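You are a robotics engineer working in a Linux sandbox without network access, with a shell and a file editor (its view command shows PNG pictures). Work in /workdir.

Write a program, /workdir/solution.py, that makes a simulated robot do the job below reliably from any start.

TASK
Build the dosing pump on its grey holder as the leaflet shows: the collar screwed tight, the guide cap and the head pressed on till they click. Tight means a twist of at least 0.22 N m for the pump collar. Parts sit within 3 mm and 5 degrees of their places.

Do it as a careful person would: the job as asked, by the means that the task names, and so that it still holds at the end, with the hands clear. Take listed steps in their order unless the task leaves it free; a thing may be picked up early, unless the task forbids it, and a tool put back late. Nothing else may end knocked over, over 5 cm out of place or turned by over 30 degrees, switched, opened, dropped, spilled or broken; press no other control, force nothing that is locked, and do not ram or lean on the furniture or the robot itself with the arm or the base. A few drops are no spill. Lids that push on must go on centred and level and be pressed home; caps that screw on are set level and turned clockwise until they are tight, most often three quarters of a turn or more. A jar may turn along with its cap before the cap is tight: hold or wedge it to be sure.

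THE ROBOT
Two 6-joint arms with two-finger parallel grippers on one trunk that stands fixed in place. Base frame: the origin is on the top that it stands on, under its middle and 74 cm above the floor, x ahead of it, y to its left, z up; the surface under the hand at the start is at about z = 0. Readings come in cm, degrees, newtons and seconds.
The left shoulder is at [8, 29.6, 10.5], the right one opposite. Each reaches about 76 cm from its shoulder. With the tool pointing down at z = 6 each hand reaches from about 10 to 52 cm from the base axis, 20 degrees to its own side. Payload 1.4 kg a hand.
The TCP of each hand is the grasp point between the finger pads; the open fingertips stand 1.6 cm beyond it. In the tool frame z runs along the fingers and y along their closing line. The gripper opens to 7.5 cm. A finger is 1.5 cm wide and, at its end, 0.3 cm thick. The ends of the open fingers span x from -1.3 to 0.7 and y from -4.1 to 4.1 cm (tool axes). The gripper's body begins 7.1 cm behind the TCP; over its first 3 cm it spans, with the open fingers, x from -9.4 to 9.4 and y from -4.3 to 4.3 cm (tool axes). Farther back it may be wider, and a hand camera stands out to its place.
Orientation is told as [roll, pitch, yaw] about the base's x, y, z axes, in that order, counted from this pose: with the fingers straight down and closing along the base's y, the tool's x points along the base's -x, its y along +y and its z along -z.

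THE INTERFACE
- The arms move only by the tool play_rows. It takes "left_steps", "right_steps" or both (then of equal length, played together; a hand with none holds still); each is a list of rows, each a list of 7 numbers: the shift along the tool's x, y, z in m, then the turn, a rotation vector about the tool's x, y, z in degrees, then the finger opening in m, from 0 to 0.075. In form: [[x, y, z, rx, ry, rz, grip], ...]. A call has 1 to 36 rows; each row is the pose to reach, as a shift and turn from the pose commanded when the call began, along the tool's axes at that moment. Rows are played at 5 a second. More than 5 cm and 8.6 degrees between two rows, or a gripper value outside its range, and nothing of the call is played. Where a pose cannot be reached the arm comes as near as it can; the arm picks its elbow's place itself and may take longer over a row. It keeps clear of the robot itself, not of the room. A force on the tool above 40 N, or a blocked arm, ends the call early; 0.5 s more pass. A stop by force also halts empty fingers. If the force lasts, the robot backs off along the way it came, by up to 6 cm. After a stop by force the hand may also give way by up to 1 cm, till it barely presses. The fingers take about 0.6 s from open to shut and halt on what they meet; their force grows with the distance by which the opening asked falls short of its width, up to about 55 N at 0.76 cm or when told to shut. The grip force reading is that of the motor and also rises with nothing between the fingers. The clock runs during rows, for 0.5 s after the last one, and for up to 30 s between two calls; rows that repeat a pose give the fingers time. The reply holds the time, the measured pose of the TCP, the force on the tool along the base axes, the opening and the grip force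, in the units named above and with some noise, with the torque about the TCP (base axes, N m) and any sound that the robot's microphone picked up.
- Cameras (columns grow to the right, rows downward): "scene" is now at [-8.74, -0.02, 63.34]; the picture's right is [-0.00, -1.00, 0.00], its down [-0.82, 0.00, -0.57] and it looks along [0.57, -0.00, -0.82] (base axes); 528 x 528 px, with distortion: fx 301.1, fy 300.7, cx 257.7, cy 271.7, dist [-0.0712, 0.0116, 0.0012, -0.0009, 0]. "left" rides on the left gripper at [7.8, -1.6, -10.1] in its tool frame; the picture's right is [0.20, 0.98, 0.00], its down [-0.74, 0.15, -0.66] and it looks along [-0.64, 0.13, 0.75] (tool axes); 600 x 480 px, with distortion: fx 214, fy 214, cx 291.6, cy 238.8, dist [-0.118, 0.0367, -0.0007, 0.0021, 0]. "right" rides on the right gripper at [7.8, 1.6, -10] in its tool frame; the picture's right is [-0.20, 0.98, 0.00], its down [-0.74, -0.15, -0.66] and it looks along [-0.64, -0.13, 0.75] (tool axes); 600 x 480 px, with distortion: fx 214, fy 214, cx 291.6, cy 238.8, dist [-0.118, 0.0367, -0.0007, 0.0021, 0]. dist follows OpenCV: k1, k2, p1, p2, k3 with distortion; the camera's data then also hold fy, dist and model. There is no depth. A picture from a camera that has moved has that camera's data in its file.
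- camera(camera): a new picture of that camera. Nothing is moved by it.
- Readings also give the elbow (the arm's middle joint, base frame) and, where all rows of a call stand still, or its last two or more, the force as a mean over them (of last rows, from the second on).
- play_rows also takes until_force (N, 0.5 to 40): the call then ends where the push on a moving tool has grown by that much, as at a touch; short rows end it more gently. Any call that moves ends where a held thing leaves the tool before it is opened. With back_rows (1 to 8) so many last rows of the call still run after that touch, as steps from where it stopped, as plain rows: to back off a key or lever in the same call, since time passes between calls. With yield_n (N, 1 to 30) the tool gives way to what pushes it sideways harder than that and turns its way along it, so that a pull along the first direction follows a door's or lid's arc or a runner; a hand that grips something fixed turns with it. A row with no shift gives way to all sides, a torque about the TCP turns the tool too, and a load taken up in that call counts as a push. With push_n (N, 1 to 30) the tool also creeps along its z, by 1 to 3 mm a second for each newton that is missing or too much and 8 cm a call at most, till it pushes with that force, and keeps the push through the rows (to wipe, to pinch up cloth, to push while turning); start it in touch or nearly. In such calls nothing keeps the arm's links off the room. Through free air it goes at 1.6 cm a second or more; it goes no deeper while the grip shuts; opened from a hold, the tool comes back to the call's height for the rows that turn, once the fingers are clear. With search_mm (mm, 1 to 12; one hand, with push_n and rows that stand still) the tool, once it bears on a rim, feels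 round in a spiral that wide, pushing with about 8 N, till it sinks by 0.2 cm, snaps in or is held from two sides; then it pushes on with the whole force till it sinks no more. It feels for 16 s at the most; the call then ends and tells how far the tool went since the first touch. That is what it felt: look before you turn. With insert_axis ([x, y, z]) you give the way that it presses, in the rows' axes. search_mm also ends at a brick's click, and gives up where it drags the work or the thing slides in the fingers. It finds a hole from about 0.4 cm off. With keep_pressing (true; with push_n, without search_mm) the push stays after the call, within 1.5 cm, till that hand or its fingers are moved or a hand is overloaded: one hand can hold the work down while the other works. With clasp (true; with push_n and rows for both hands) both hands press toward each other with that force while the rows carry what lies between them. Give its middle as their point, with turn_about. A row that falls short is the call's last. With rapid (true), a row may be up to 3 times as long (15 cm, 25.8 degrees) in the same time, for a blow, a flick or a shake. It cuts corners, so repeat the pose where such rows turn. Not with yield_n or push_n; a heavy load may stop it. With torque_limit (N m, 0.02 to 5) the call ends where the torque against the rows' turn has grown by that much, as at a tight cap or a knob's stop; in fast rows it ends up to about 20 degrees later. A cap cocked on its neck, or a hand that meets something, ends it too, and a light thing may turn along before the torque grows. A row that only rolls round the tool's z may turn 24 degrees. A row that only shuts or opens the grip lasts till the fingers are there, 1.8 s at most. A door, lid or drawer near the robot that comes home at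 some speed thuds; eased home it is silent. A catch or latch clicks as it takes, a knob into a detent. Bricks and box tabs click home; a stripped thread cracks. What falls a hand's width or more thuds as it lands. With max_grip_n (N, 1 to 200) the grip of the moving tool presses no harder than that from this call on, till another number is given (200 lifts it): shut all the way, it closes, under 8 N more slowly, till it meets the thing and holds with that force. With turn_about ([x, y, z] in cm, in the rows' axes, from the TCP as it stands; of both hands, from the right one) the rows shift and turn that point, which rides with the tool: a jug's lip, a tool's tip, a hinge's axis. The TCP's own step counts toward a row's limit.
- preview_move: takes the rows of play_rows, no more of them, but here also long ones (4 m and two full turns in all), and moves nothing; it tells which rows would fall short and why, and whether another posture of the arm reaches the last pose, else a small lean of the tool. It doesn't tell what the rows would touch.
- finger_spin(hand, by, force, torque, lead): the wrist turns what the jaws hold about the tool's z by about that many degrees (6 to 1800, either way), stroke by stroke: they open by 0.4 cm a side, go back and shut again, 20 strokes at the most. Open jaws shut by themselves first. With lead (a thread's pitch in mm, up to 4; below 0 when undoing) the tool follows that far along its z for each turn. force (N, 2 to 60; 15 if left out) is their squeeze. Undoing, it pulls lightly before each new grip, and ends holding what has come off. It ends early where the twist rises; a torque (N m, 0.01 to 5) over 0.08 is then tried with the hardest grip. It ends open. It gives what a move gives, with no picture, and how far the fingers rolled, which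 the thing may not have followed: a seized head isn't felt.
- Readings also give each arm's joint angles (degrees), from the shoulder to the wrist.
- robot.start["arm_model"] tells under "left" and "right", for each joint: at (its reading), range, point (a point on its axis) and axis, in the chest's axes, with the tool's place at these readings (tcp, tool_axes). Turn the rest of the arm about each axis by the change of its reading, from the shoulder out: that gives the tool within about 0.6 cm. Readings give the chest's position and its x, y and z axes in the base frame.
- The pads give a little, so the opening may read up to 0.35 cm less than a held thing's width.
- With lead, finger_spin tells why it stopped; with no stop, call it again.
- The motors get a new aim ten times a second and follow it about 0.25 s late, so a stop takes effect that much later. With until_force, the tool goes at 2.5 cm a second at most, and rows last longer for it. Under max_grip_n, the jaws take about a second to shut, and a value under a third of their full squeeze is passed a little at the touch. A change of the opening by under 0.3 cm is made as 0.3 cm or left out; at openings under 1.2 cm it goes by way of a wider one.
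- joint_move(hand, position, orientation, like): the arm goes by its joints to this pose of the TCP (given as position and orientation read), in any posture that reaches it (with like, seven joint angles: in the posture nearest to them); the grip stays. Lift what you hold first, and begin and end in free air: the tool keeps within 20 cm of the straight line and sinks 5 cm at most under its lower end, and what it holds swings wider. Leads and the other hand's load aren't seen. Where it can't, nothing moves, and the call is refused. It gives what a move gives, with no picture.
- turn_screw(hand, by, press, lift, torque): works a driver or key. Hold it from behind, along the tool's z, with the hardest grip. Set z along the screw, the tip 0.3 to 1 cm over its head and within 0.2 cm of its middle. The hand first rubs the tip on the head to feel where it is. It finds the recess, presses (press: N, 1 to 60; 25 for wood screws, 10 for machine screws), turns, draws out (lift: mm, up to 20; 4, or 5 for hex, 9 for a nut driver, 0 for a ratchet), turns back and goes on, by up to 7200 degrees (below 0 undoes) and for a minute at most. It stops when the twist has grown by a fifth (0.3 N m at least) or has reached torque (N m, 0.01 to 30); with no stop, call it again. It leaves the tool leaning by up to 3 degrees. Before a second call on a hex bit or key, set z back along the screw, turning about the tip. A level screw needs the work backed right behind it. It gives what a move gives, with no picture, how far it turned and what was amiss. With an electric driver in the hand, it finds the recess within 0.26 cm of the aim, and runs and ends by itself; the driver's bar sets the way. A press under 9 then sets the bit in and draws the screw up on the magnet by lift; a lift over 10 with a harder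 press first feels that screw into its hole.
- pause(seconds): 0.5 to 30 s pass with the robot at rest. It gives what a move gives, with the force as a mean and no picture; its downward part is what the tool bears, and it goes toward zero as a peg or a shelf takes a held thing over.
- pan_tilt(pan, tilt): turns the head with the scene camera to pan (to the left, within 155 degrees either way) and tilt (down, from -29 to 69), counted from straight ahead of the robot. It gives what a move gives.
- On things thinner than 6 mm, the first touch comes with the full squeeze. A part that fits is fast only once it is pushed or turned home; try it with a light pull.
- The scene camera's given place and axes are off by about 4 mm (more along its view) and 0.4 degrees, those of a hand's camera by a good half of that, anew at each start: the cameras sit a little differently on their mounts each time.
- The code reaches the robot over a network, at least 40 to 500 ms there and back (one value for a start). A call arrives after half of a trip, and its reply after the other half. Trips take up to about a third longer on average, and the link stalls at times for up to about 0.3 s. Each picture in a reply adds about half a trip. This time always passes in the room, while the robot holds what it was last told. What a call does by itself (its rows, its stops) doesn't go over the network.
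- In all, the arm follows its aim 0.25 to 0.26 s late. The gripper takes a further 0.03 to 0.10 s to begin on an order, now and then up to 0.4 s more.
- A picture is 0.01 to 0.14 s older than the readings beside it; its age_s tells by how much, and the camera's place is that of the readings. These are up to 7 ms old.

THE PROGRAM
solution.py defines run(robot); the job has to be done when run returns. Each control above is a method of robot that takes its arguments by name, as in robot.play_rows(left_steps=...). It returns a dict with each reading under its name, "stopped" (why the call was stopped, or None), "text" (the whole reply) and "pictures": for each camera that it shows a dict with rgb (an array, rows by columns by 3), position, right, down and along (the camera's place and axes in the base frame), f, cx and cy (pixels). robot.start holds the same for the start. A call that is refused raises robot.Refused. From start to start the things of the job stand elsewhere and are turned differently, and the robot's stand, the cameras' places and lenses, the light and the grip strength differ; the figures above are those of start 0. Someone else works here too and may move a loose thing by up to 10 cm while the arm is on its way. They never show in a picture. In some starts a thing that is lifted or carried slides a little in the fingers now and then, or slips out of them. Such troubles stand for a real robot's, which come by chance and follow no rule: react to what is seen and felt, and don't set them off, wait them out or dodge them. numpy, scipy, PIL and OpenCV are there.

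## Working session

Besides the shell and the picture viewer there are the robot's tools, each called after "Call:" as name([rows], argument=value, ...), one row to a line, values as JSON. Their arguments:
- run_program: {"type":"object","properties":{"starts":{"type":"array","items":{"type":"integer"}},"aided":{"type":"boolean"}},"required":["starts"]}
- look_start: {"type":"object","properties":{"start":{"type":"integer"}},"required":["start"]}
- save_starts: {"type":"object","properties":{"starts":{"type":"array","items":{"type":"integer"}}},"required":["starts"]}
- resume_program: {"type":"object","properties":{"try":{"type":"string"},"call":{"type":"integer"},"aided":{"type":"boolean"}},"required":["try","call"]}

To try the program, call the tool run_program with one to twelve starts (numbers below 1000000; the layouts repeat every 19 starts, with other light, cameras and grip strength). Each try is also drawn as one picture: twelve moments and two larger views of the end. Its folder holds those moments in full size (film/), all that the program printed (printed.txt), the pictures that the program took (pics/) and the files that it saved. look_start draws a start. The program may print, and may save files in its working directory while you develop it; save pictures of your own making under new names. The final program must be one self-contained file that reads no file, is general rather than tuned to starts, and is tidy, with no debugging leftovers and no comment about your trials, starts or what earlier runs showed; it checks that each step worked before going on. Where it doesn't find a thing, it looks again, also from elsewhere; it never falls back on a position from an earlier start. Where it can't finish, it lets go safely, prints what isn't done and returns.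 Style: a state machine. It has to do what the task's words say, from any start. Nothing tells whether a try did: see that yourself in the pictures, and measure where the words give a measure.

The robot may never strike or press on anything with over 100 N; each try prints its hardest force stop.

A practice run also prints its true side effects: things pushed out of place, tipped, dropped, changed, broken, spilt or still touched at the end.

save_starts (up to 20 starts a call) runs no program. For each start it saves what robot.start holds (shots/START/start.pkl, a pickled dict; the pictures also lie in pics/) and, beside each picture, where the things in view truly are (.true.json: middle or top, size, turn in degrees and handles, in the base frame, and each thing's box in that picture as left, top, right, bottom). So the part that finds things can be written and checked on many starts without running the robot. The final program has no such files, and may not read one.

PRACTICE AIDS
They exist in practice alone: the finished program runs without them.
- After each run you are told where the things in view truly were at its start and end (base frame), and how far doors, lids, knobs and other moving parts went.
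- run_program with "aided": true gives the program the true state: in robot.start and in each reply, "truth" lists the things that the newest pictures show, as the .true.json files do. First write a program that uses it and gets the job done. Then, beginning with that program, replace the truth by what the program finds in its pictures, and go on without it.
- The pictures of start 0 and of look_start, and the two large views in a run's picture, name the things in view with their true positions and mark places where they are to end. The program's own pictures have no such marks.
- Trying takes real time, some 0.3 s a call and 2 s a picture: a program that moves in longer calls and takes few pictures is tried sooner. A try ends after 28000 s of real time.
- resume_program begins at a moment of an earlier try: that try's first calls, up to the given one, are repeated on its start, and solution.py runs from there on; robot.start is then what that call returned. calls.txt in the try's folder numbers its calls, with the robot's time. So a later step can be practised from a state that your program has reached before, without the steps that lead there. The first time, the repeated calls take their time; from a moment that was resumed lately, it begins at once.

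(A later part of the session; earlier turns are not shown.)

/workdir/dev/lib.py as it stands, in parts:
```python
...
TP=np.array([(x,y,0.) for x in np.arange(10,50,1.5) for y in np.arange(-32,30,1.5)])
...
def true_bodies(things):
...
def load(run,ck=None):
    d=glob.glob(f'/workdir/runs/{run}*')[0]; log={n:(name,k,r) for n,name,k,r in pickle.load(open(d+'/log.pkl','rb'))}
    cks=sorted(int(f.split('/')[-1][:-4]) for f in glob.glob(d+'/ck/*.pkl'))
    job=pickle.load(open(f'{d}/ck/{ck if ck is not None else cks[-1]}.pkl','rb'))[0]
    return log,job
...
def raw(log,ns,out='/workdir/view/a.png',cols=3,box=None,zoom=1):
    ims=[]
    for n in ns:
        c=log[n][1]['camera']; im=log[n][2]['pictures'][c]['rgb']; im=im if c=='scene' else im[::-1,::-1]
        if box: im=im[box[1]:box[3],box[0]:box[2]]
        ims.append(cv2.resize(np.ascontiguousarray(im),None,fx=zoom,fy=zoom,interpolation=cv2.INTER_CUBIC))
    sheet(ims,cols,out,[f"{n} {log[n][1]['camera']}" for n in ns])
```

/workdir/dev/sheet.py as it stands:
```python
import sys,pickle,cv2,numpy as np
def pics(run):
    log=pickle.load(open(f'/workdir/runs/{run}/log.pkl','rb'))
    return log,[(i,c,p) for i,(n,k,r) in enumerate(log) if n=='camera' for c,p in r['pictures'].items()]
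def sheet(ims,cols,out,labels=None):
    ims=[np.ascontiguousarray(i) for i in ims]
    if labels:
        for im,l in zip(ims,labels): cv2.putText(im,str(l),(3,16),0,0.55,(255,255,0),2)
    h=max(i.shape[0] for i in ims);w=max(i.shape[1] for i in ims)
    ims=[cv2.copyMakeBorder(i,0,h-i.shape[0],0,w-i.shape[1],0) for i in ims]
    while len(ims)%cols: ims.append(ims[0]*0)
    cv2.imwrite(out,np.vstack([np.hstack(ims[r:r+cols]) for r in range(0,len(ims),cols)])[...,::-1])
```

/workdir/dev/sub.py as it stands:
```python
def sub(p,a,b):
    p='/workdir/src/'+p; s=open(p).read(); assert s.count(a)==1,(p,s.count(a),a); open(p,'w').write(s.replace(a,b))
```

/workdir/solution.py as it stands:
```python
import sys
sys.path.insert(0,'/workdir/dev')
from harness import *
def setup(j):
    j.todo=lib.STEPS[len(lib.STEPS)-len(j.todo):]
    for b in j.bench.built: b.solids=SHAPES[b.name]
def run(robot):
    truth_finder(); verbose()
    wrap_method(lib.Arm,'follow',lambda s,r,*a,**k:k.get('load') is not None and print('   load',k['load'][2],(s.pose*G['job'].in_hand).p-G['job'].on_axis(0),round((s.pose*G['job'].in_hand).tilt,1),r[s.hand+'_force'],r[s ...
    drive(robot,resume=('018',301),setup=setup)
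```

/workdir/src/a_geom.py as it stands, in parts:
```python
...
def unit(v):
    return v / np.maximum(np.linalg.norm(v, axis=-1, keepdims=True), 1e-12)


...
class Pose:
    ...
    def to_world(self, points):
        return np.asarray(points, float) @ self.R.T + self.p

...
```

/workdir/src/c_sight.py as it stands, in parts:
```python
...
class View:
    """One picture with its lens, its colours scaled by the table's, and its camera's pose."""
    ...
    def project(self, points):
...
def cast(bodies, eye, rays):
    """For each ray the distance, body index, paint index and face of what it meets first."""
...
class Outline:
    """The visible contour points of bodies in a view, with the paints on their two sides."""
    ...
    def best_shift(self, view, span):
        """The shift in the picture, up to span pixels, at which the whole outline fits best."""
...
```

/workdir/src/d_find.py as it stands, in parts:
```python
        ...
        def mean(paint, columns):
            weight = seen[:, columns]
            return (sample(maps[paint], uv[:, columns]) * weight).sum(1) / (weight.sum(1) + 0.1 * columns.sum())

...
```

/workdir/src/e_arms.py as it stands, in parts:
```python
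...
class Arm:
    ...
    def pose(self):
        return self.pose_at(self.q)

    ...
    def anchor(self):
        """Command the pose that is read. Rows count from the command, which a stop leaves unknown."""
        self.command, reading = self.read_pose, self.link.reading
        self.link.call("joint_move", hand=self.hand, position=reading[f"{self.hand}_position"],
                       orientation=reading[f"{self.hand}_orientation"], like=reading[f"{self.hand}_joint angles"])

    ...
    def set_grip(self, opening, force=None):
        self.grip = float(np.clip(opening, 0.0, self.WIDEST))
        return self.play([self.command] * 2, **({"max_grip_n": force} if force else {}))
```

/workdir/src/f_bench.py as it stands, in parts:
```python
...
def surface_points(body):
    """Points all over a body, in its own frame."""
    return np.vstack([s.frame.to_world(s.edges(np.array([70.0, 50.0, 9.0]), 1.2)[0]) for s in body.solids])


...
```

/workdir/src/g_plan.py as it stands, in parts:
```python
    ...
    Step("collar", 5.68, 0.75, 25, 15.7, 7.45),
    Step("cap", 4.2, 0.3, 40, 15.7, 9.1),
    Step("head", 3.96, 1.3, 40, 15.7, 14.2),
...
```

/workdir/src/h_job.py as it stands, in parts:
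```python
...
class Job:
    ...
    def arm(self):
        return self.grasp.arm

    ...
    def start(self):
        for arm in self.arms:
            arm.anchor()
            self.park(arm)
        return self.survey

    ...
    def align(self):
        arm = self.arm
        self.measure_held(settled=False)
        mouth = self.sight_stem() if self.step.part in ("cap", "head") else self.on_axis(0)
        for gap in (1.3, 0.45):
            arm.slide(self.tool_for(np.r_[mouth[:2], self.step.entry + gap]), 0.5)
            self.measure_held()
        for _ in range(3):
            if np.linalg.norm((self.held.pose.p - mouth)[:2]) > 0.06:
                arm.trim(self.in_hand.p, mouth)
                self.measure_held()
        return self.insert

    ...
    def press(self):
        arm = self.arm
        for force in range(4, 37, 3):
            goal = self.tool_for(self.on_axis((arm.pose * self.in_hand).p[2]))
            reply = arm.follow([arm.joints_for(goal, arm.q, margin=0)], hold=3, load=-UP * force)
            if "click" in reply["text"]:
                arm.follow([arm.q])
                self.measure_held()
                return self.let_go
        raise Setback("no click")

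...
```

Call:
resume_program(try="018_start4", call=301, aided=true)

```text
start 4: the program ran to its end; ended at 618 s after 59 calls; force stops 0; side effects: dp guide is still touched; picture: runs/019_start4/film.png
truly, at the start (base frame, cm): gasket middle [38.7, 12.5, 1.9], turned -90.0 degrees; pump barrel middle [21.9, 5.8, 4.2], turned -36.0 degrees; valve ball middle [42.7, 17.9, 0.8], turned 176.0 degrees; ball cage middle [49.9, 21.1, 0.9], turned 158.0 degrees; pump spring middle [23.1, -0.9, 1.5], turned 117.0 degrees; piston middle [47.1, 3.7, 3.8], turned 70.0 degrees; pump collar middle [36.8, -25.5, 1.1], turned 90.0 degrees; guide cap middle [47.3, -26.0, 1.0], turned 104.0 degrees; pump head middle [37.9, -13.9, 1.5], turned 24.0 degrees; blue dish soap bottle middle [41.0, 35.0, 6.9], turned -83.0 degrees; green screw cap middle [30.5, 36.0, 1.8], turned -90.0 degrees; blue nozzle middle [27.5, 42.0, 0.9], turned -90.0 degrees; yellow nozzle middle [28.5, 48.0, 0.9], turned -90.0 degrees; leaflet middle [62.0, -5.0, 13.3], turned -91.0 degrees; green dust cover middle [27.5, 55.0, 1.3], turned -90.0 degrees; leaflet middle [61.9, 59.0, 13.3], turned -90.0 degrees
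truly, at the end (base frame, cm): pump barrel middle [33.0, -0.1, 6.0], turned -28.0 degrees; piston middle [33.1, -0.1, 11.6], turned 54.0 degrees; pump collar middle [33.0, 0.0, 7.9], turned 122.0 degrees; guide cap middle [33.0, -0.1, 10.3], turned 149.0 degrees; pump head middle [37.9, -13.9, 1.5], turned 24.0 degrees; leaflet middle [62.0, -5.0, 13.3], turned -91.0 degrees; green screw cap middle [30.5, 36.0, 1.8], turned -90.0 degrees; blue dish soap bottle middle [41.0, 35.0, 6.9], turned -83.0 degrees; blue nozzle middle [27.5, 42.0, 0.9], turned -90.0 degrees; yellow nozzle middle [28.5, 48.0, 0.9], turned -90.0 degrees
0.63 0.48] in [ 0.17 -0.    2.21] o 4.06 F [-1.3, -1.1, -0.3] true [33.6, 0.2, 19.1] tilt 0 z [18.1, 20.1]
stem [-0.15 -0.11 15.43] [(np.float64(0.6666666666666666), 6), (np.float64(0.6923076923076923), 13)] dict_values([array([-1., -1.]), array([ 0., -2.])])
     slide err [ 0.01 -0.1   0.02]
  held [-0.11 -0.2  16.97] tilt 0.2 yaw 44 sup [0.58 0.42] in [ 0.16 -0.    2.23] o 4.06 F [4.1, 2.6, 2.2] true [33.1, -0.3, 17.9] tilt 0 z [16.9, 18.9]
     slide err [ 0.04 -0.02  0.01]
  held [-0.07 -0.14 16.13] tilt 0.2 yaw 44 sup [0.57 0.5 ] in [ 0.15 -0.    2.24] o 4.06 F [3.3, 3.3, 2.6] true [33.1, -0.2, 17.1] tilt 0 z [16.1, 18.1]
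     nudge err [ 0.04 -0.01]
  held [-0.12 -0.12 16.13] tilt 0.1 yaw 44 sup [0.56 0.5 ] in [ 0.14 -0.01  2.25] o 4.06 F [1.1, 0.8, 1.1] true [33.1, -0.2, 17.1] tilt 0 z [16.1, 18.1]
== 343 t=579.9 cpu=11 insert_cap
     nudge err [0.05]
  held [-0.05 -0.03 15.31] tilt 1.2 yaw 44 sup [0.62 0.52] in [ 0.13 -0.01  2.27] o 4.06 F [-1.3, -0.4, 0.9] true [33.1, -0.1, 16.3] tilt 1 z [15.2, 17.3]
     slide err [-0.16  0.01  0.43]
  held [-0.04 -0.04  9.45] tilt 0.2 yaw 44 sup [0.72 0.17] in [ 0.14 -0.02  2.27] o 4.06 F [2.2, 2.7, 2.6] true [33.1, -0.1, 10.4] tilt 1 z [9.4, 11.5]
== 349 t=590.9 cpu=15 press_cap
   load -4.0 [ 0.02 -0.1   9.33] 0.3 [-3.7, -3.5, 3.0] [0.05, -0.04, 0.07]
   load -7.0 [-0.   -0.14  9.29] 0.2 [0.7, 0.9, 6.8] [0.05, -0.03, 0.02]
   load -10.0 [-0.21 -0.03  9.22] 0.5 [-0.7, -1.4, 8.1] [0.06, -0.09, 0.06]
   [353 play_rows] None ['heard: snap']
   load -13.0 [-0.1  -0.18  9.1 ] 0.5 [1.0, 2.0, 13.4] [-0.09, -0.1, -0.04]
   load -16.0 [-0.25 -0.15  9.01] 0.8 [-2.6, -2.6, 15.4] [0.14, -0.14, -0.05]
   load -19.0 [-0.17 -0.28  9.  ] 0.3 [-0.3, 1.6, 19.3] [0.07, -0.08, -0.11]
   load -22.0 [-0.19 -0.29  8.49] 1.7 [-2.9, -1.4, 22.2] [0.11, -0.22, -0.06]
   load -25.0 [-0.4  -0.44  8.37] 0.5 [-0.6, -0.9, 23.9] [0.17, -0.13, -0.1]
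   load -28.0 [-0.42 -0.42  8.24] 1.7 [-4.3, -3.4, 27.0] [0.18, -0.23, -0.1]
   load -31.0 [-0.4  -0.54  8.14] 0.7 [-2.3, -0.7, 29.4] [0.15, -0.28, -0.04]
   load -34.0 [-0.37 -0.53  7.65] 2.5 [-3.0, -1.9, 34.7] [0.15, -0.3, -0.08]
Traceback (most recent call last):
  File "/workdir/dev/harness.py", line 53, in drive
    nxt=job.advance(getattr(job,name)) if hasattr(job,'advance') else getattr(job,name)()
                                                                      ~~~~~~~~~~~~~~~~~^^
  File "/workdir/src/h_job.py", line 223, in press
    raise Setback("no click")
lib.Setback: no click
```

```bash
cd /workdir; grep -v "slide err\|nudge err" runs/019_start4/printed.txt | cut -c1-230 | head -90
```

```text
== 301 t=508.3 cpu=1 screw_collar
  grip (7.2,) 7.25 0.0
  grip (0, 14) 5.62 9.0
   [308 play_rows] stopped in row 12 (right hand): the torque grew by the amount asked; the commanded pose is now the measured one ['stopped in row 12 (right hand): the torque grew by the amount asked; the commanded pose is now th
== 309 t=526.2 cpu=1 tighten_collar
twist -0.3019719857985592 0.23 0.07
twist -1.3965379123240211 0.38 0.07
twist -2.8912431957499507 0.35 0.07
twist -4.582988883124443 0.4 0.07
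  grip (7.2,) 7.15 0.0
== 316 t=537.3 cpu=1 find_cap
== 318 t=541.9 cpu=2 approach_cap
  grasp right [ 5.52 22.    6.4   0.  ] radial 6
== 319 t=545.7 cpu=2 pick_cap
  part [ 46.49 -26.1   -0.  ] sup 0.92 toolerr [1.06 0.15 4.56] true [47.3, -26.0, 1.0] tilt 0 z [0.0, 2.0]
  part [ 46.52 -26.09   0.  ] sup 0.89 toolerr [-0.02  0.02  1.53] true [47.3, -26.0, 1.0] tilt 0 z [0.0, 2.0]
  part [ 46.47 -26.05  -0.  ] sup 0.94 toolerr [ 0.11 -0.02  0.89] true [47.3, -26.0, 1.0] tilt 0 z [0.0, 2.0]
  part [ 46.45 -26.04  -0.  ] sup 0.87 toolerr [-0.02 -0.07 -0.03] true [47.3, -26.0, 1.0] tilt 0 z [0.0, 2.0]
  grip (0, 40) 4.06 31.9
== 328 t=558.1 cpu=3 carry_cap
== 330 t=566.2 cpu=3 align_cap
  held [ 0.35  0.26 18.16] tilt 0.8 yaw 44 sup [0.63 0.48] in [ 0.17 -0.    2.21] o 4.06 F [-1.3, -1.1, -0.3] true [33.6, 0.2, 19.1] tilt 0 z [18.1, 20.1]
stem [-0.15 -0.11 15.43] [(np.float64(0.6666666666666666), 6), (np.float64(0.6923076923076923), 13)] dict_values([array([-1., -1.]), array([ 0., -2.])])
  held [-0.11 -0.2  16.97] tilt 0.2 yaw 44 sup [0.58 0.42] in [ 0.16 -0.    2.23] o 4.06 F [4.1, 2.6, 2.2] true [33.1, -0.3, 17.9] tilt 0 z [16.9, 18.9]
  held [-0.07 -0.14 16.13] tilt 0.2 yaw 44 sup [0.57 0.5 ] in [ 0.15 -0.    2.24] o 4.06 F [3.3, 3.3, 2.6] true [33.1, -0.2, 17.1] tilt 0 z [16.1, 18.1]
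  held [-0.12 -0.12 16.13] tilt 0.1 yaw 44 sup [0.56 0.5 ] in [ 0.14 -0.01  2.25] o 4.06 F [1.1, 0.8, 1.1] true [33.1, -0.2, 17.1] tilt 0 z [16.1, 18.1]
== 343 t=579.9 cpu=11 insert_cap
  held [-0.05 -0.03 15.31] tilt 1.2 yaw 44 sup [0.62 0.52] in [ 0.13 -0.01  2.27] o 4.06 F [-1.3, -0.4, 0.9] true [33.1, -0.1, 16.3] tilt 1 z [15.2, 17.3]
  held [-0.04 -0.04  9.45] tilt 0.2 yaw 44 sup [0.72 0.17] in [ 0.14 -0.02  2.27] o 4.06 F [2.2, 2.7, 2.6] true [33.1, -0.1, 10.4] tilt 1 z [9.4, 11.5]
== 349 t=590.9 cpu=15 press_cap
   load -4.0 [ 0.02 -0.1   9.33] 0.3 [-3.7, -3.5, 3.0] [0.05, -0.04, 0.07]
   load -7.0 [-0.   -0.14  9.29] 0.2 [0.7, 0.9, 6.8] [0.05, -0.03, 0.02]
   load -10.0 [-0.21 -0.03  9.22] 0.5 [-0.7, -1.4, 8.1] [0.06, -0.09, 0.06]
   [353 play_rows] None ['heard: snap']
   load -13.0 [-0.1  -0.18  9.1 ] 0.5 [1.0, 2.0, 13.4] [-0.09, -0.1, -0.04]
   load -16.0 [-0.25 -0.15  9.01] 0.8 [-2.6, -2.6, 15.4] [0.14, -0.14, -0.05]
   load -19.0 [-0.17 -0.28  9.  ] 0.3 [-0.3, 1.6, 19.3] [0.07, -0.08, -0.11]
   load -22.0 [-0.19 -0.29  8.49] 1.7 [-2.9, -1.4, 22.2] [0.11, -0.22, -0.06]
   load -25.0 [-0.4  -0.44  8.37] 0.5 [-0.6, -0.9, 23.9] [0.17, -0.13, -0.1]
   load -28.0 [-0.42 -0.42  8.24] 1.7 [-4.3, -3.4, 27.0] [0.18, -0.23, -0.1]
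   load -31.0 [-0.4  -0.54  8.14] 0.7 [-2.3, -0.7, 29.4] [0.15, -0.28, -0.04]
   load -34.0 [-0.37 -0.53  7.65] 2.5 [-3.0, -1.9, 34.7] [0.15, -0.3, -0.08]
Traceback (most recent call last):
  File "/workdir/dev/harness.py", line 53, in drive
    nxt=job.advance(getattr(job,name)) if hasattr(job,'advance') else getattr(job,name)()
                                                                      ~~~~~~~~~~~~~~~~~^^
  File "/workdir/src/h_job.py", line 223, in press
    raise Setback("no click")
lib.Setback: no click
```

```bash
cd /workdir/dev
python - <<'E'
from sub import sub
sub('h_job.py','''            if "click" in reply["text"]:''','''            if "snap" in reply["text"] or "click" in reply["text"]:''')
sub('h_job.py','''        arm = self.arm
        for force in range(4, 37, 3):''','''        arm = self.arm
        arm.set_grip(0, 200)
        for force in range(4, 37, 3):''')
sub('g_plan.py','15.7, 9.1)','15.7, 9.3)')
E
sed -i "s/resume=('018',301)/resume=('019',349)/" ../solution.py
```

```text
(no output)
```

Call:
resume_program(try="019_start4", call=349, aided=true)

```text
start 4: the program ran to its end; ended at 712 s after 65 calls; force stops 0; side effects: dp head is still touched; picture: runs/020_start4/film.png
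truly, at the start (base frame, cm): gasket middle [38.7, 12.5, 1.9], turned -90.0 degrees; pump barrel middle [21.9, 5.8, 4.2], turned -36.0 degrees; valve ball middle [42.7, 17.9, 0.8], turned 176.0 degrees; ball cage middle [49.9, 21.1, 0.9], turned 158.0 degrees; pump spring middle [23.1, -0.9, 1.5], turned 117.0 degrees; piston middle [47.1, 3.7, 3.8], turned 70.0 degrees; pump collar middle [36.8, -25.5, 1.1], turned 90.0 degrees; guide cap middle [47.3, -26.0, 1.0], turned 104.0 degrees; pump head middle [37.9, -13.9, 1.5], turned 24.0 degrees; blue dish soap bottle middle [41.0, 35.0, 6.9], turned -83.0 degrees; green screw cap middle [30.5, 36.0, 1.8], turned -90.0 degrees; blue nozzle middle [27.5, 42.0, 0.9], turned -90.0 degrees; yellow nozzle middle [28.5, 48.0, 0.9], turned -90.0 degrees; leaflet middle [62.0, -5.0, 13.3], turned -91.0 degrees; green dust cover middle [27.5, 55.0, 1.3], turned -90.0 degrees; leaflet middle [61.9, 59.0, 13.3], turned -90.0 degrees
truly, at the end (base frame, cm): pump barrel middle [33.0, -0.1, 6.0], turned -28.0 degrees; piston middle [33.0, -0.1, 11.6], turned 55.0 degrees; pump collar middle [33.0, 0.0, 7.9], turned 122.0 degrees; guide cap middle [33.0, -0.1, 10.3], turned 147.0 degrees; pump head middle [32.9, -2.6, 15.5], turned -89.0 degrees; leaflet middle [62.0, -5.0, 13.3], turned -91.0 degrees; blue dish soap bottle middle [41.0, 35.0, 6.9], turned -83.0 degrees; green screw cap middle [30.5, 36.0, 1.8], turned -90.0 degrees; blue nozzle middle [27.5, 42.0, 0.9], turned -90.0 degrees
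1 -0.17]
     nudge err [-0.22 -0.01]
  part [ 35.35 -15.31   0.01] sup 0.45 toolerr [-0.19  0.02 -0.43] true [37.9, -13.9, 1.5] tilt 0 z [0.0, 2.9] yaw 24.0
  grip (0, 40) 3.88 31.9
     slide err [-0.2   0.31 -0.44]
== 378 t=650.8 cpu=12 carry_head
== 380 t=660.9 cpu=13 align_head
  held [-0.15 -0.29 18.15] tilt 1.4 yaw -90 sup [0.47 0.97] in [ 0.78 -0.01  2.43] o 3.88 F [3.9, -2.5, 2.6] true [33.0, -2.9, 19.5] tilt 2 z [17.9, 21.1] yaw -91.0
stem [-0.08  0.04 15.52] [(np.float64(0.8), 10), (np.float64(0.0), 6)] dict_values([array([-1.,  1.]), array([-1., -1.])])
     slide err [ 0.15 -0.21 -0.21]
  held [ 0.08 -0.22 16.78] tilt 0.1 yaw -91 sup [0.5  0.94] in [ 0.77 -0.01  2.43] o 3.88 F [3.8, -3.0, 2.8] true [33.2, -2.8, 18.2] tilt 1 z [16.7, 19.7] yaw -91.0
     slide err [ 0.04 -0.04 -0.18]
  held [ 0.01 -0.02 16.02] tilt 0.2 yaw -91 sup [0.52 0.95] in [ 0.77 -0.01  2.44] o 3.88 F [4.3, -2.8, 2.6] true [33.1, -2.6, 17.4] tilt 1 z [15.9, 18.9] yaw -91.0
     nudge err [0. 0.]
  held [-0.07  0.03 15.89] tilt 0.1 yaw -91 sup [0.47 0.97] in [ 0.77 -0.01  2.45] o 3.88 F [2.7, -1.9, 1.4] true [33.1, -2.5, 17.3] tilt 1 z [15.8, 18.8] yaw -91.0
== 393 t=675.7 cpu=22 insert_head
     nudge err [-0.08]
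  held [-0.03 -0.02 15.2 ] tilt 1.0 yaw -91 sup [0.53 0.94] in [ 0.77 -0.01  2.45] o 3.88 F [-0.2, 0.0, 1.9] true [33.1, -2.6, 16.6] tilt 2 z [15.0, 18.2] yaw -91.0
     slide err [-0.16 -0.13  0.92]
  held [-0.08 -0.13 15.1 ] tilt 1.1 yaw -91 sup [0.45 0.95] in [ 0.77 -0.01  2.44] o 3.88 F [3.7, 0.8, 4.5] true [33.1, -2.7, 16.6] tilt 1 z [15.0, 18.1] yaw -90.0
== 399 t=684.7 cpu=27 press_head
  grip (0, 200) 3.85 53.0
   load -4.0 [-0.1  -0.07 14.94] 0.3 [-2.7, 2.4, 2.8] [-0.08, 0.02, 0.04]
   load -7.0 [-0.13  0.1  14.54] 0.4 [2.4, -1.1, 6.4] [-0.05, 0.03, -0.04]
   load -10.0 [-0.14  0.12 14.31] 1.5 [-2.4, 2.1, 10.3] [-0.06, -0.03, 0.03]
   load -13.0 [-0.18 -0.01 14.28] 0.6 [1.8, 0.2, 14.4] [-0.07, 0.08, -0.04]
   load -16.0 [-0.31  0.09 14.05] 1.4 [-1.9, 2.4, 16.6] [-0.11, 0.0, 0.06]
   load -19.0 [-0.32  0.1  14.03] 0.5 [1.1, -0.2, 18.3] [-0.18, 0.08, 0.0]
   [407 play_rows] None ['heard: snap']
   load -22.0 [-0.45  0.13 13.2 ] 2.8 [-0.9, 2.6, 21.7] [-0.24, -0.02, -0.06]
  held [-0.14 -0.14 13.99] tilt 1.3 yaw -90 sup [0.4  0.96] in [ 0.78 -0.01  2.43] o 3.85 F [3.8, 0.9, 8.9] true [33.1, -2.7, 15.4] tilt 3 z [13.9, 17.0] yaw -90.0
== 410 t=705.5 cpu=29 let_go_head
  grip (5.16,) 5.15 0.1
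     slide err [-0.06  0.08 -0.43]
== 412 t=711.4 cpu=29 check_head
```

```bash
cd /workdir; grep -v "slide err\|nudge err" runs/020_start4/printed.txt | cut -c1-230 | head -30
```

```text
== 349 t=590.9 cpu=1 press_cap
  grip (0, 200) 4.03 52.9
   load -4.0 [-0.09 -0.03  9.34] 0.3 [-2.4, -3.1, 1.9] [0.04, -0.01, 0.05]
   load -7.0 [-0.02 -0.13  9.32] 0.1 [2.5, 1.4, 7.8] [-0.06, -0.04, -0.02]
   load -10.0 [-0.16 -0.05  9.24] 0.4 [-2.0, -2.4, 8.1] [0.06, -0.09, 0.01]
   [354 play_rows] None ['heard: snap']
   load -13.0 [-0.11 -0.2   9.04] 0.6 [-0.8, 0.3, 17.0] [-0.16, -0.23, -0.09]
  held [-0.09 -0.06  9.32] tilt 0.2 yaw 44 sup [0.54 0.11] in [ 0.15 -0.02  2.28] o 4.03 F [-1.1, 0.3, 3.0] true [33.0, -0.1, 10.3] tilt 0 z [9.3, 11.3]
== 357 t=601.8 cpu=3 let_go_cap
  grip (5.4,) 5.42 0.0
== 359 t=607.6 cpu=3 check_cap
== 361 t=607.6 cpu=4 find_head
== 364 t=617.3 cpu=4 approach_head
  grasp left [ 3.38 42.    6.16  0.  ] radial -58
== 365 t=630.7 cpu=10 pick_head
  part [ 35.31 -15.29   0.  ] sup 0.86 toolerr [-0.14  0.15  4.6 ] true [37.9, -13.9, 1.5] tilt 0 z [0.0, 2.9] yaw 24.0
  part [ 35.36 -15.3    0.  ] sup 0.65 toolerr [-0.3  -0.17  2.13] true [37.9, -13.9, 1.5] tilt 0 z [0.0, 2.9] yaw 24.0
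  part [ 35.36 -15.29   0.01] sup 0.53 toolerr [-0.36 -0.15  0.28] true [37.9, -13.9, 1.5] tilt 0 z [0.0, 2.9] yaw 24.0
  part [ 35.35 -15.31   0.01] sup 0.45 toolerr [-0.19  0.02 -0.43] true [37.9, -13.9, 1.5] tilt 0 z [0.0, 2.9] yaw 24.0
  grip (0, 40) 3.88 31.9
== 378 t=650.8 cpu=12 carry_head
== 380 t=660.9 cpu=13 align_head
  held [-0.15 -0.29 18.15] tilt 1.4 yaw -90 sup [0.47 0.97] in [ 0.78 -0.01  2.43] o 3.88 F [3.9, -2.5, 2.6] true [33.0, -2.9, 19.5] tilt 2 z [17.9, 21.1] yaw -91.0
stem [-0.08  0.04 15.52] [(np.float64(0.8), 10), (np.float64(0.0), 6)] dict_values([array([-1.,  1.]), array([-1., -1.])])
  held [ 0.08 -0.22 16.78] tilt 0.1 yaw -91 sup [0.5  0.94] in [ 0.77 -0.01  2.43] o 3.88 F [3.8, -3.0, 2.8] true [33.2, -2.8, 18.2] tilt 1 z [16.7, 19.7] yaw -91.0
  held [ 0.01 -0.02 16.02] tilt 0.2 yaw -91 sup [0.52 0.95] in [ 0.77 -0.01  2.44] o 3.88 F [4.3, -2.8, 2.6] true [33.1, -2.6, 17.4] tilt 1 z [15.9, 18.9] yaw -91.0
  held [-0.07  0.03 15.89] tilt 0.1 yaw -91 sup [0.47 0.97] in [ 0.77 -0.01  2.45] o 3.88 F [2.7, -1.9, 1.4] true [33.1, -2.5, 17.3] tilt 1 z [15.8, 18.8] yaw -91.0
== 393 t=675.7 cpu=22 insert_head
  held [-0.03 -0.02 15.2 ] tilt 1.0 yaw -91 sup [0.53 0.94] in [ 0.77 -0.01  2.45] o 3.88 F [-0.2, 0.0, 1.9] true [33.1, -2.6, 16.6] tilt 2 z [15.0, 18.2] yaw -91.0
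  held [-0.08 -0.13 15.1 ] tilt 1.1 yaw -91 sup [0.45 0.95] in [ 0.77 -0.01  2.44] o 3.88 F [3.7, 0.8, 4.5] true [33.1, -2.7, 16.6] tilt 1 z [15.0, 18.1] yaw -90.0
```

```bash
cd /workdir/dev
cat > t11.py <<'E'
from lib import *
log,job=load('020')
ns=[n for n in log if log[n][0]=='camera']; print(ns)
a=log[ns[-1]][2]['pictures']; b=log[ns[-2]][2]['pictures']
ims=[np.ascontiguousarray(list(x.values())[0]['rgb'][::-1,::-1]) for x in (a,b)]
n=[n for n in ns if n>364][0]; ims.append(np.ascontiguousarray(list(log[n][2]['pictures'].values())[0]['rgb'][::-1,::-1]))
sheet(ims,3,'/workdir/view/a.png')
E
python t11.py; ls ../pics ../view
```

```text
[356, 357, 360, 361, 364, 366, 368, 370, 376, 381, 382, 383, 384, 386, 387, 389, 390, 392, 393, 395, 396, 398, 399, 409, 410, 413, 414]
../pics:

../view:
a.png
b.png
lay0.png
lay1.png
```

View /workdir/view/a.png

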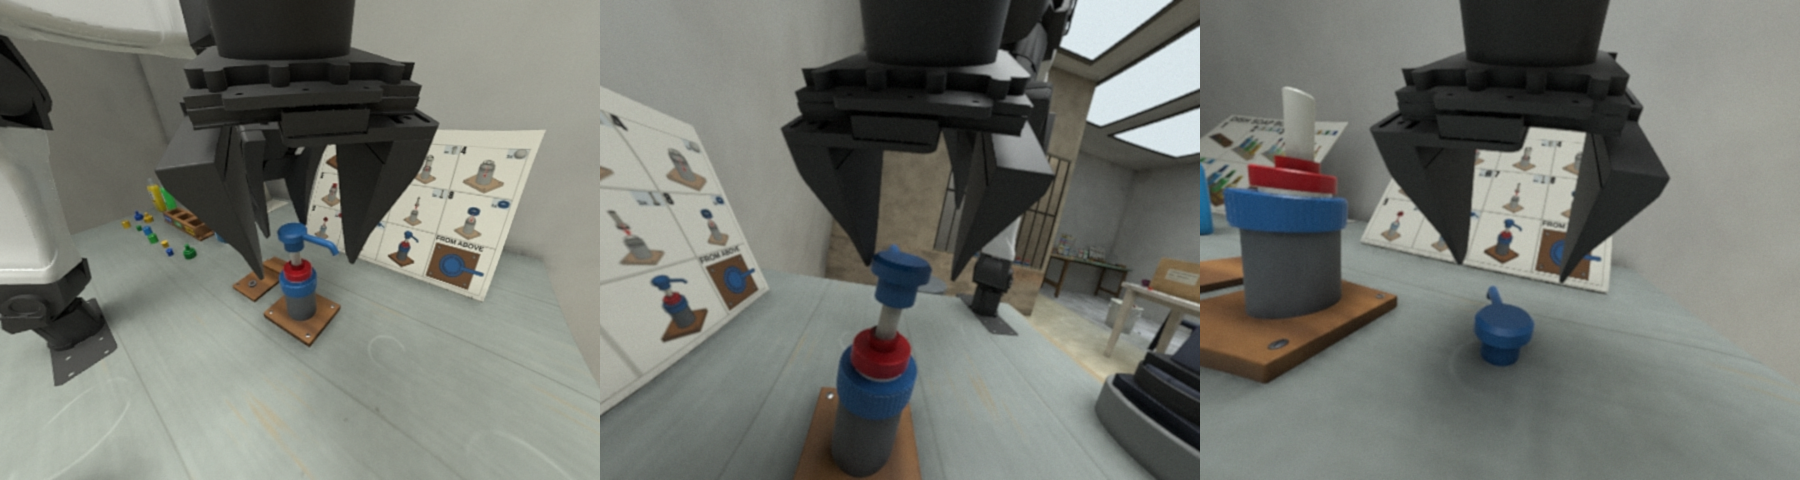

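Call:
save_starts(starts=[100,101,102,103,104,105,106,107,108,109,110,111,112,113,114,115,116,117,118])

```text
shots/100: start.pkl, pics/000_scene.true.json, pics/000_right.true.json, pics/000_left.true.json
shots/101: start.pkl, pics/000_scene.true.json, pics/000_right.true.json, pics/000_left.true.json
shots/102: start.pkl, pics/000_scene.true.json, pics/000_right.true.json, pics/000_left.true.json
shots/103: start.pkl, pics/000_scene.true.json, pics/000_right.true.json, pics/000_left.true.json
shots/104: start.pkl, pics/000_scene.true.json, pics/000_right.true.json, pics/000_left.true.json
shots/105: start.pkl, pics/000_scene.true.json, pics/000_right.true.json, pics/000_left.true.json
shots/106: start.pkl, pics/000_scene.true.json, pics/000_right.true.json, pics/000_left.true.json
shots/107: start.pkl, pics/000_scene.true.json, pics/000_right.true.json, pics/000_left.true.json
shots/108: start.pkl, pics/000_scene.true.json, pics/000_right.true.json, pics/000_left.true.json
shots/109: start.pkl, pics/000_scene.true.json, pics/000_right.true.json, pics/000_left.true.json
shots/110: start.pkl, pics/000_scene.true.json, pics/000_right.true.json, pics/000_left.true.json
shots/111: start.pkl, pics/000_scene.true.json, pics/000_right.true.json, pics/000_left.true.json
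shots/112: start.pkl, pics/000_scene.true.json, pics/000_right.true.json, pics/000_left.true.json
shots/113: start.pkl, pics/000_scene.true.json, pics/000_right.true.json, pics/000_left.true.json
shots/114: start.pkl, pics/000_scene.true.json, pics/000_right.true.json, pics/000_left.true.json
shots/115: start.pkl, pics/000_scene.true.json, pics/000_right.true.json, pics/000_left.true.json
shots/116: start.pkl, pics/000_scene.true.json, pics/000_right.true.json, pics/000_left.true.json
shots/117: start.pkl, pics/000_scene.true.json, pics/000_right.true.json, pics/000_left.true.json
shots/118: start.pkl, pics/000_scene.true.json, pics/000_right.true.json, pics/000_left.true.json
```

```bash
cd /workdir/dev; cat > t12.py <<'E'
from lib import *
ims=[]
for s in (100,101,102,103,105,108,110,113,116):
    st=pickle.load(open(f'/workdir/shots/{s}/start.pkl','rb'))
    im=st['pictures']['scene']['rgb'][180:420,90:430]
    ims.append(cv2.resize(im,None,fx=2,fy=2,interpolation=cv2.INTER_CUBIC))
sheet(ims,3,'/workdir/view/a.png')
E
python t12.py; cat t7.py
```

```text
from lib import *
import time
for s in range(19):
    d=pickle.load(open(f'/workdir/shots/{s}/start.pkl','rb')); v=View(d['pictures']['scene'],TP)
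    B=true_bodies(json.load(open(f'/workdir/shots/{s}/pics/000_scene.true.json'))['things']); t=time.time(); out=[]
    f=search_upright(v,SHAPES['holder'][:2],(15,-20),(50,20)); out.append(f'H{f[0][1][:2]} {f[0][0]:.2f}/{f[1][0] if len(f)>1 else 0:.2f}')
    for n,b in B.items():
        f=search_upright(v,SHAPES[n][:1] if n=='head' else SHAPES[n],(5,-38),(56,34),b.pose.p[2])
        good=[x[0] for x in f if np.linalg.norm(x[1]-b.pose.p)<1.6]; bad=[x[0] for x in f if np.linalg.norm(x[1]-b.pose.p)>=1.6]
        g,w=max(good+[0]),max(bad+[0]); out.append(f"{n[:4]} {g*100:2.0f}/{w*100:2.0f}{'!' if w>=g else ' '}")
    print(s,' '.join(out),f'{time.time()-t:.1f}s')
```

View /workdir/view/a.png

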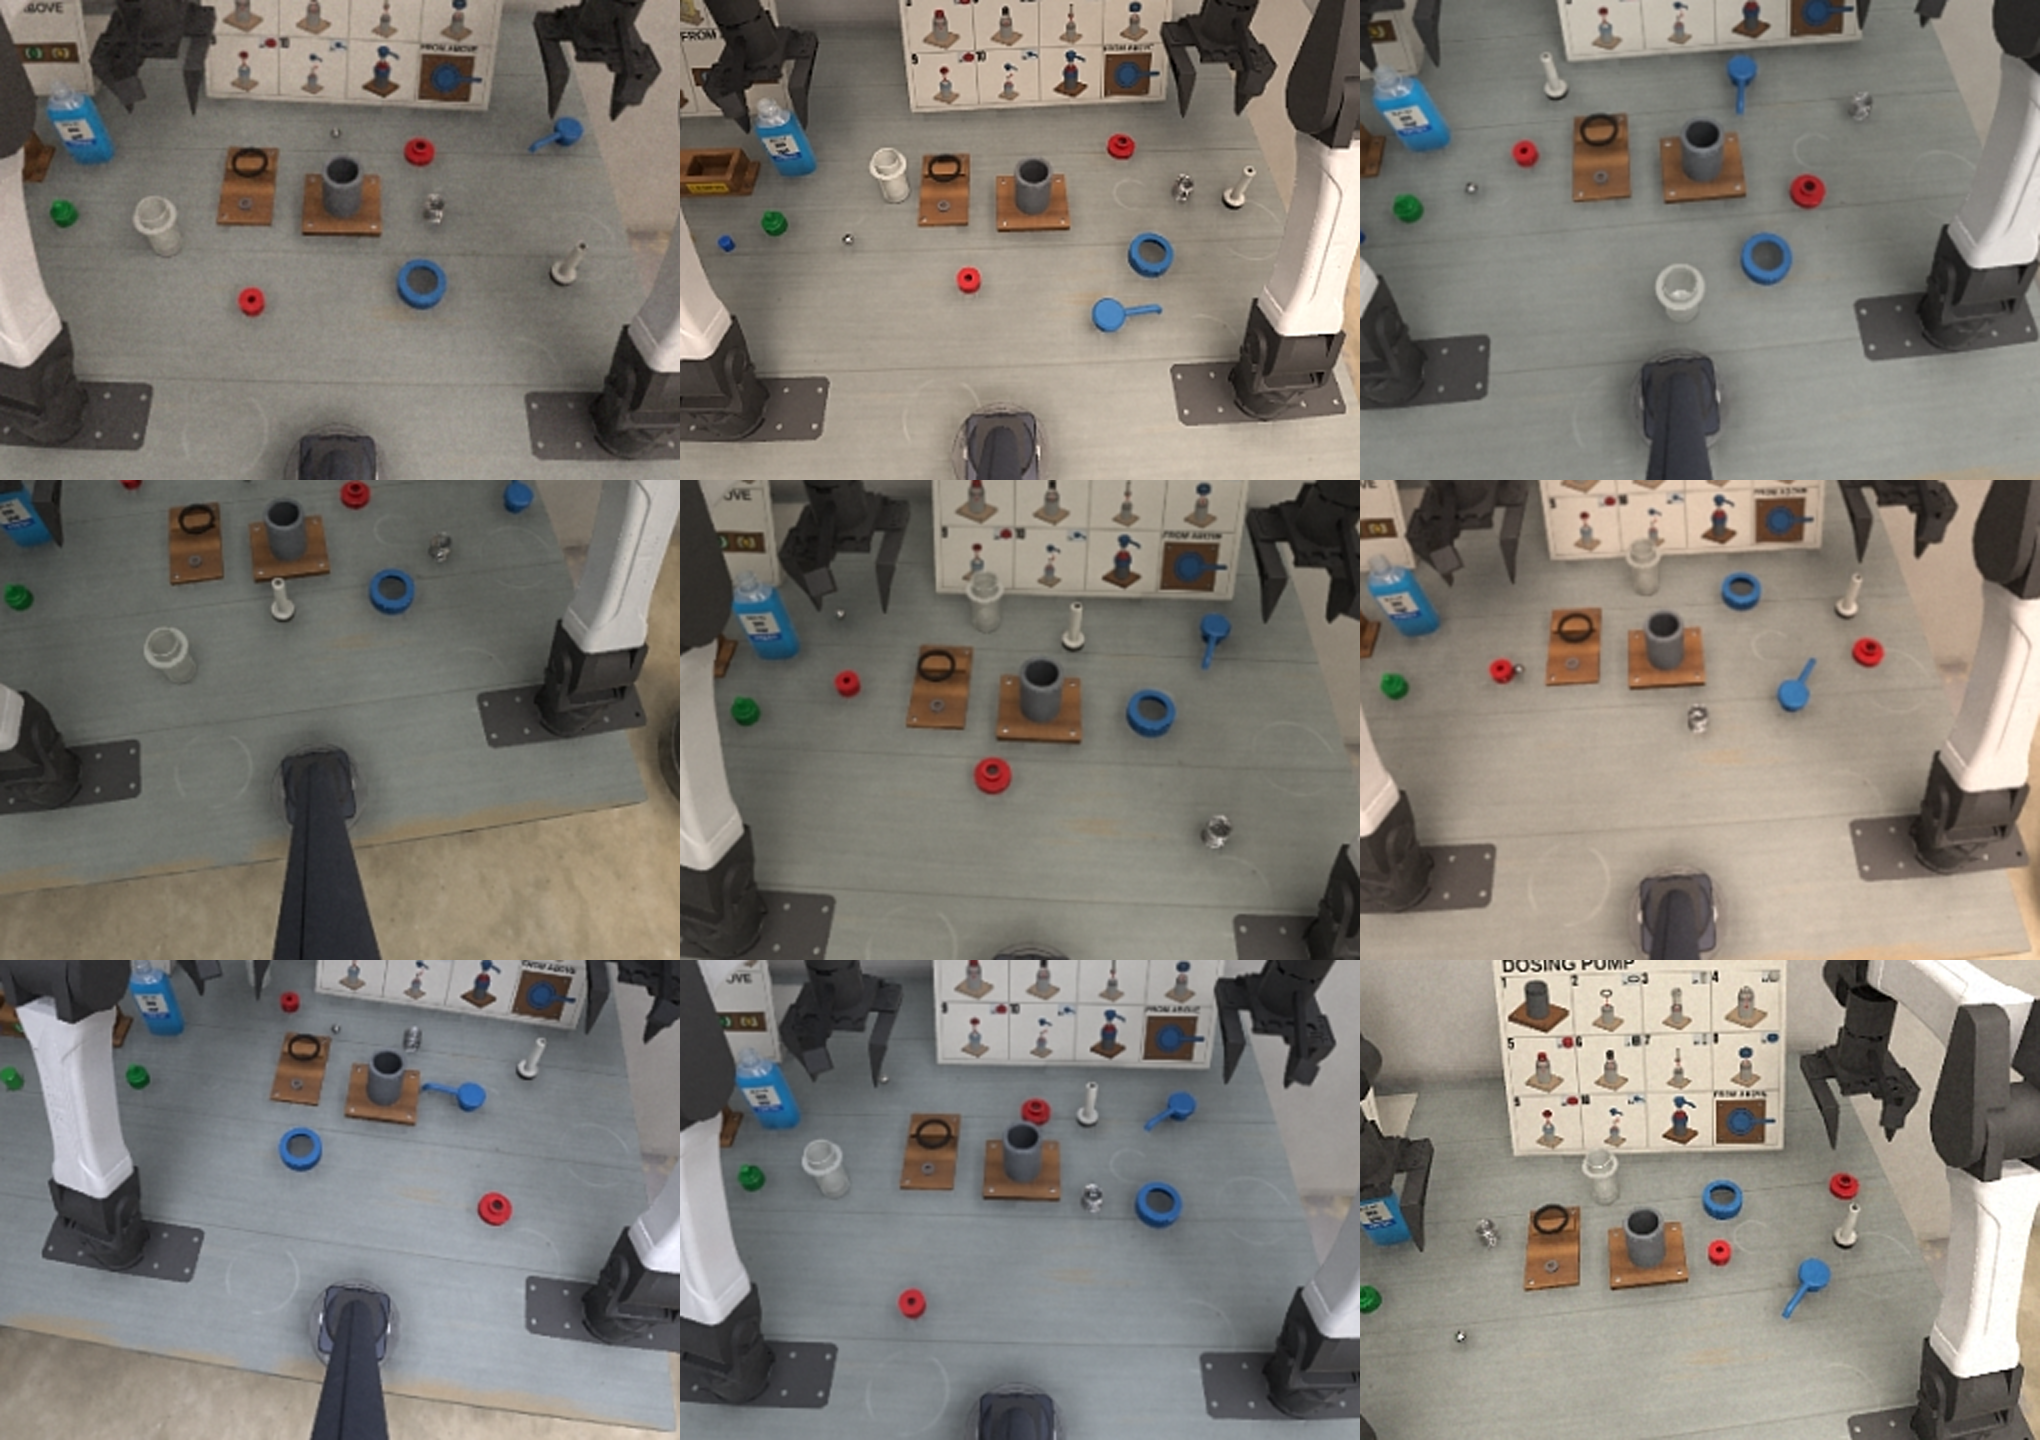

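```bash
cd /workdir/dev; cat > t13.py <<'E'
from lib import *
acc={}
def render(v,b,box,ss=1):
    u,w=np.meshgrid(np.arange(box[0],box[2]),np.arange(box[1],box[3]))
    rays=v.rays(np.c_[u.ravel(),w.ravel()]); far,who,paint,face=cast([b],v.pose.p,rays)
    P=(rays*np.where(who>=0,far,0)[:,None]).reshape(u.shape+(3,))
    n=unit(np.cross(np.gradient(P,axis=0),np.gradient(P,axis=1)))
    return paint.reshape(u.shape),np.abs(n[...,2])
for s in list(range(19))+list(range(100,119)):
    d=pickle.load(open(f'/workdir/shots/{s}/start.pkl','rb')); v=View(d['pictures']['scene'],TP)
    B=true_bodies(json.load(open(f'/workdir/shots/{s}/pics/000_scene.true.json'))['things'])
    sh=np.median([Outline(v,[B[n]]).best_shift(v,6) for n in('collar','cap','cage','head') if n in B],axis=0)
    v.centre=v.centre+sh
    for n,b in B.items():
        uv=v.project(b.pose.to_world(surface_points(b))); box=np.r_[uv.min(0)-8,uv.max(0)+8].astype(int)
        paint,nz=render(v,b,box); c=v.colour[box[1]:box[3],box[0]:box[2]]
        bg=np.median(c[paint<0],axis=0); c=c/bg
        for p in np.unique(paint[paint>=0]):
            m=paint==p
            if n not in('gasket','piston'): m=ndimage.binary_erosion(m)
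            for k,mm in(('top',nz>.8),('side',nz<.4)):
                if (m&mm).sum()>2: acc.setdefault((n,PAINTS[p],k),[]).append(np.r_[c[m&mm].mean(0),c[m&mm].mean(1).std()])
        ring=ndimage.binary_dilation(paint>=0,iterations=4)&~ndimage.binary_dilation(paint>=0,iterations=1)
        acc.setdefault((n,'ring',''),[]).append(np.r_[c[ring].mean(0),c[ring].mean(1).std()])
for k in sorted(acc): print(k,len(acc[k]),np.median(acc[k],axis=0),np.percentile(np.array(acc[k])[:,:3].mean(1),[10,90]))
T=[t for t in json.load(open(f'/workdir/shots/0/pics/000_scene.true.json'))['things'] if t['name'] in('leaflet','blue dish soap bottle')]; print(T)
log,job=load('014',23)
ns=[n for n in log if log[n][0]=='camera' and n<25]; raw(log,[3,4,6,8,10,12,16,18],cols=4)
E
python t13.py
```

```text
('ball', 'ring', '') 38 [0.98 0.97 0.97 0.05] [0.88 1.  ]
('ball', 'steel', 'side') 13 [0.82 0.81 0.81 0.04] [0.67 1.09]
('ball', 'steel', 'top') 29 [1.03 1.01 1.02 0.13] [0.88 1.23]
('barrel', 'ring', '') 38 [0.98 0.97 0.97 0.09] [0.93 1.01]
('barrel', 'white', 'side') 38 [1.08 1.07 1.06 0.1 ] [0.96 1.35]
('barrel', 'white', 'top') 38 [1.33 1.31 1.31 0.08] [1.18 1.49]
('cage', 'red', 'side') 38 [0.95 0.27 0.3  0.07] [0.46 0.57]
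('cage', 'red', 'top') 38 [1.31 0.38 0.42 0.07] [0.64 0.75]
('cage', 'ring', '') 38 [1.   0.94 0.94 0.06] [0.93 0.99]
('cap', 'red', 'side') 38 [1.   0.27 0.3  0.08] [0.46 0.57]
('cap', 'red', 'top') 38 [1.2  0.32 0.37 0.04] [0.6  0.68]
('cap', 'ring', '') 38 [0.98 0.95 0.95 0.08] [0.93 0.98]
('collar', 'blue', 'side') 38 [0.32 0.56 0.84 0.12] [0.48 0.65]
('collar', 'blue', 'top') 38 [0.48 0.8  1.19 0.03] [0.78 0.86]
('collar', 'ring', '') 38 [0.85 0.86 0.89 0.17] [0.85 0.92]
('gasket', 'black', 'side') 38 [0.58 0.47 0.37 0.12] [0.43 0.52]
('gasket', 'black', 'top') 38 [0.45 0.37 0.3  0.05] [0.33 0.43]
('gasket', 'ring', '') 38 [0.91 0.82 0.71 0.2 ] [0.78 0.87]
('head', 'blue', 'side') 38 [0.35 0.61 0.93 0.12] [0.56 0.71]
('head', 'blue', 'top') 38 [0.45 0.82 1.27 0.03] [0.81 0.89]
('head', 'ring', '') 38 [0.9  0.92 0.94 0.1 ] [0.89 0.95]
('piston', 'black', 'side') 38 [0.7  0.69 0.68 0.18] [0.53 0.84]
('piston', 'black', 'top') 33 [1.09 1.05 1.02 0.12] [0.85 1.2 ]
('piston', 'pale', 'side') 38 [1.24 1.2  1.17 0.12] [1.05 1.32]
('piston', 'pale', 'top') 5 [1.25 1.2  1.18 0.09] [1.05 1.32]
('piston', 'ring', '') 38 [0.96 0.96 0.96 0.07] [0.93 0.99]
('piston', 'white', 'side') 38 [1.17 1.13 1.12 0.23] [0.97 1.23]
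('piston', 'white', 'top') 38 [1.37 1.32 1.31 0.12] [1.2  1.45]
('spring', 'ring', '') 38 [0.97 0.97 0.97 0.05] [0.94 0.99]
('spring', 'steel', 'side') 38 [0.95 0.93 0.94 0.19] [0.82 1.07]
('spring', 'steel', 'top') 38 [0.88 0.86 0.88 0.15] [0.76 0.96]
[{'name': 'blue dish soap bottle', 'centre': [41.0, 35.0, 6.9], 'size': [5.6, 3.6, 13.8], 'yaw': -83.0, 'tilt': 0, 'foot_top_z': [0.0, 13.8], 'box': [102, 218, 139, 263]}, {'name': 'leaflet', 'centre': [62.8, 1.1, 13.3], 'size': [42.0, 19.3, 26.5], 'yaw': -91.0, 'tilt': 0, 'foot_top_z': [0.0, 26.5], 'box': [169, 109, 337, 224]}, {'name': 'leaflet', 'centre': [61.9, 59.0, 13.3], 'size': [42.0, 19.3, 26.5], 'yaw': -90.0, 'tilt': 0, 'foot_top_z': [0.0, 26.5], 'box': [-28, 112, 135, 230]}]
```

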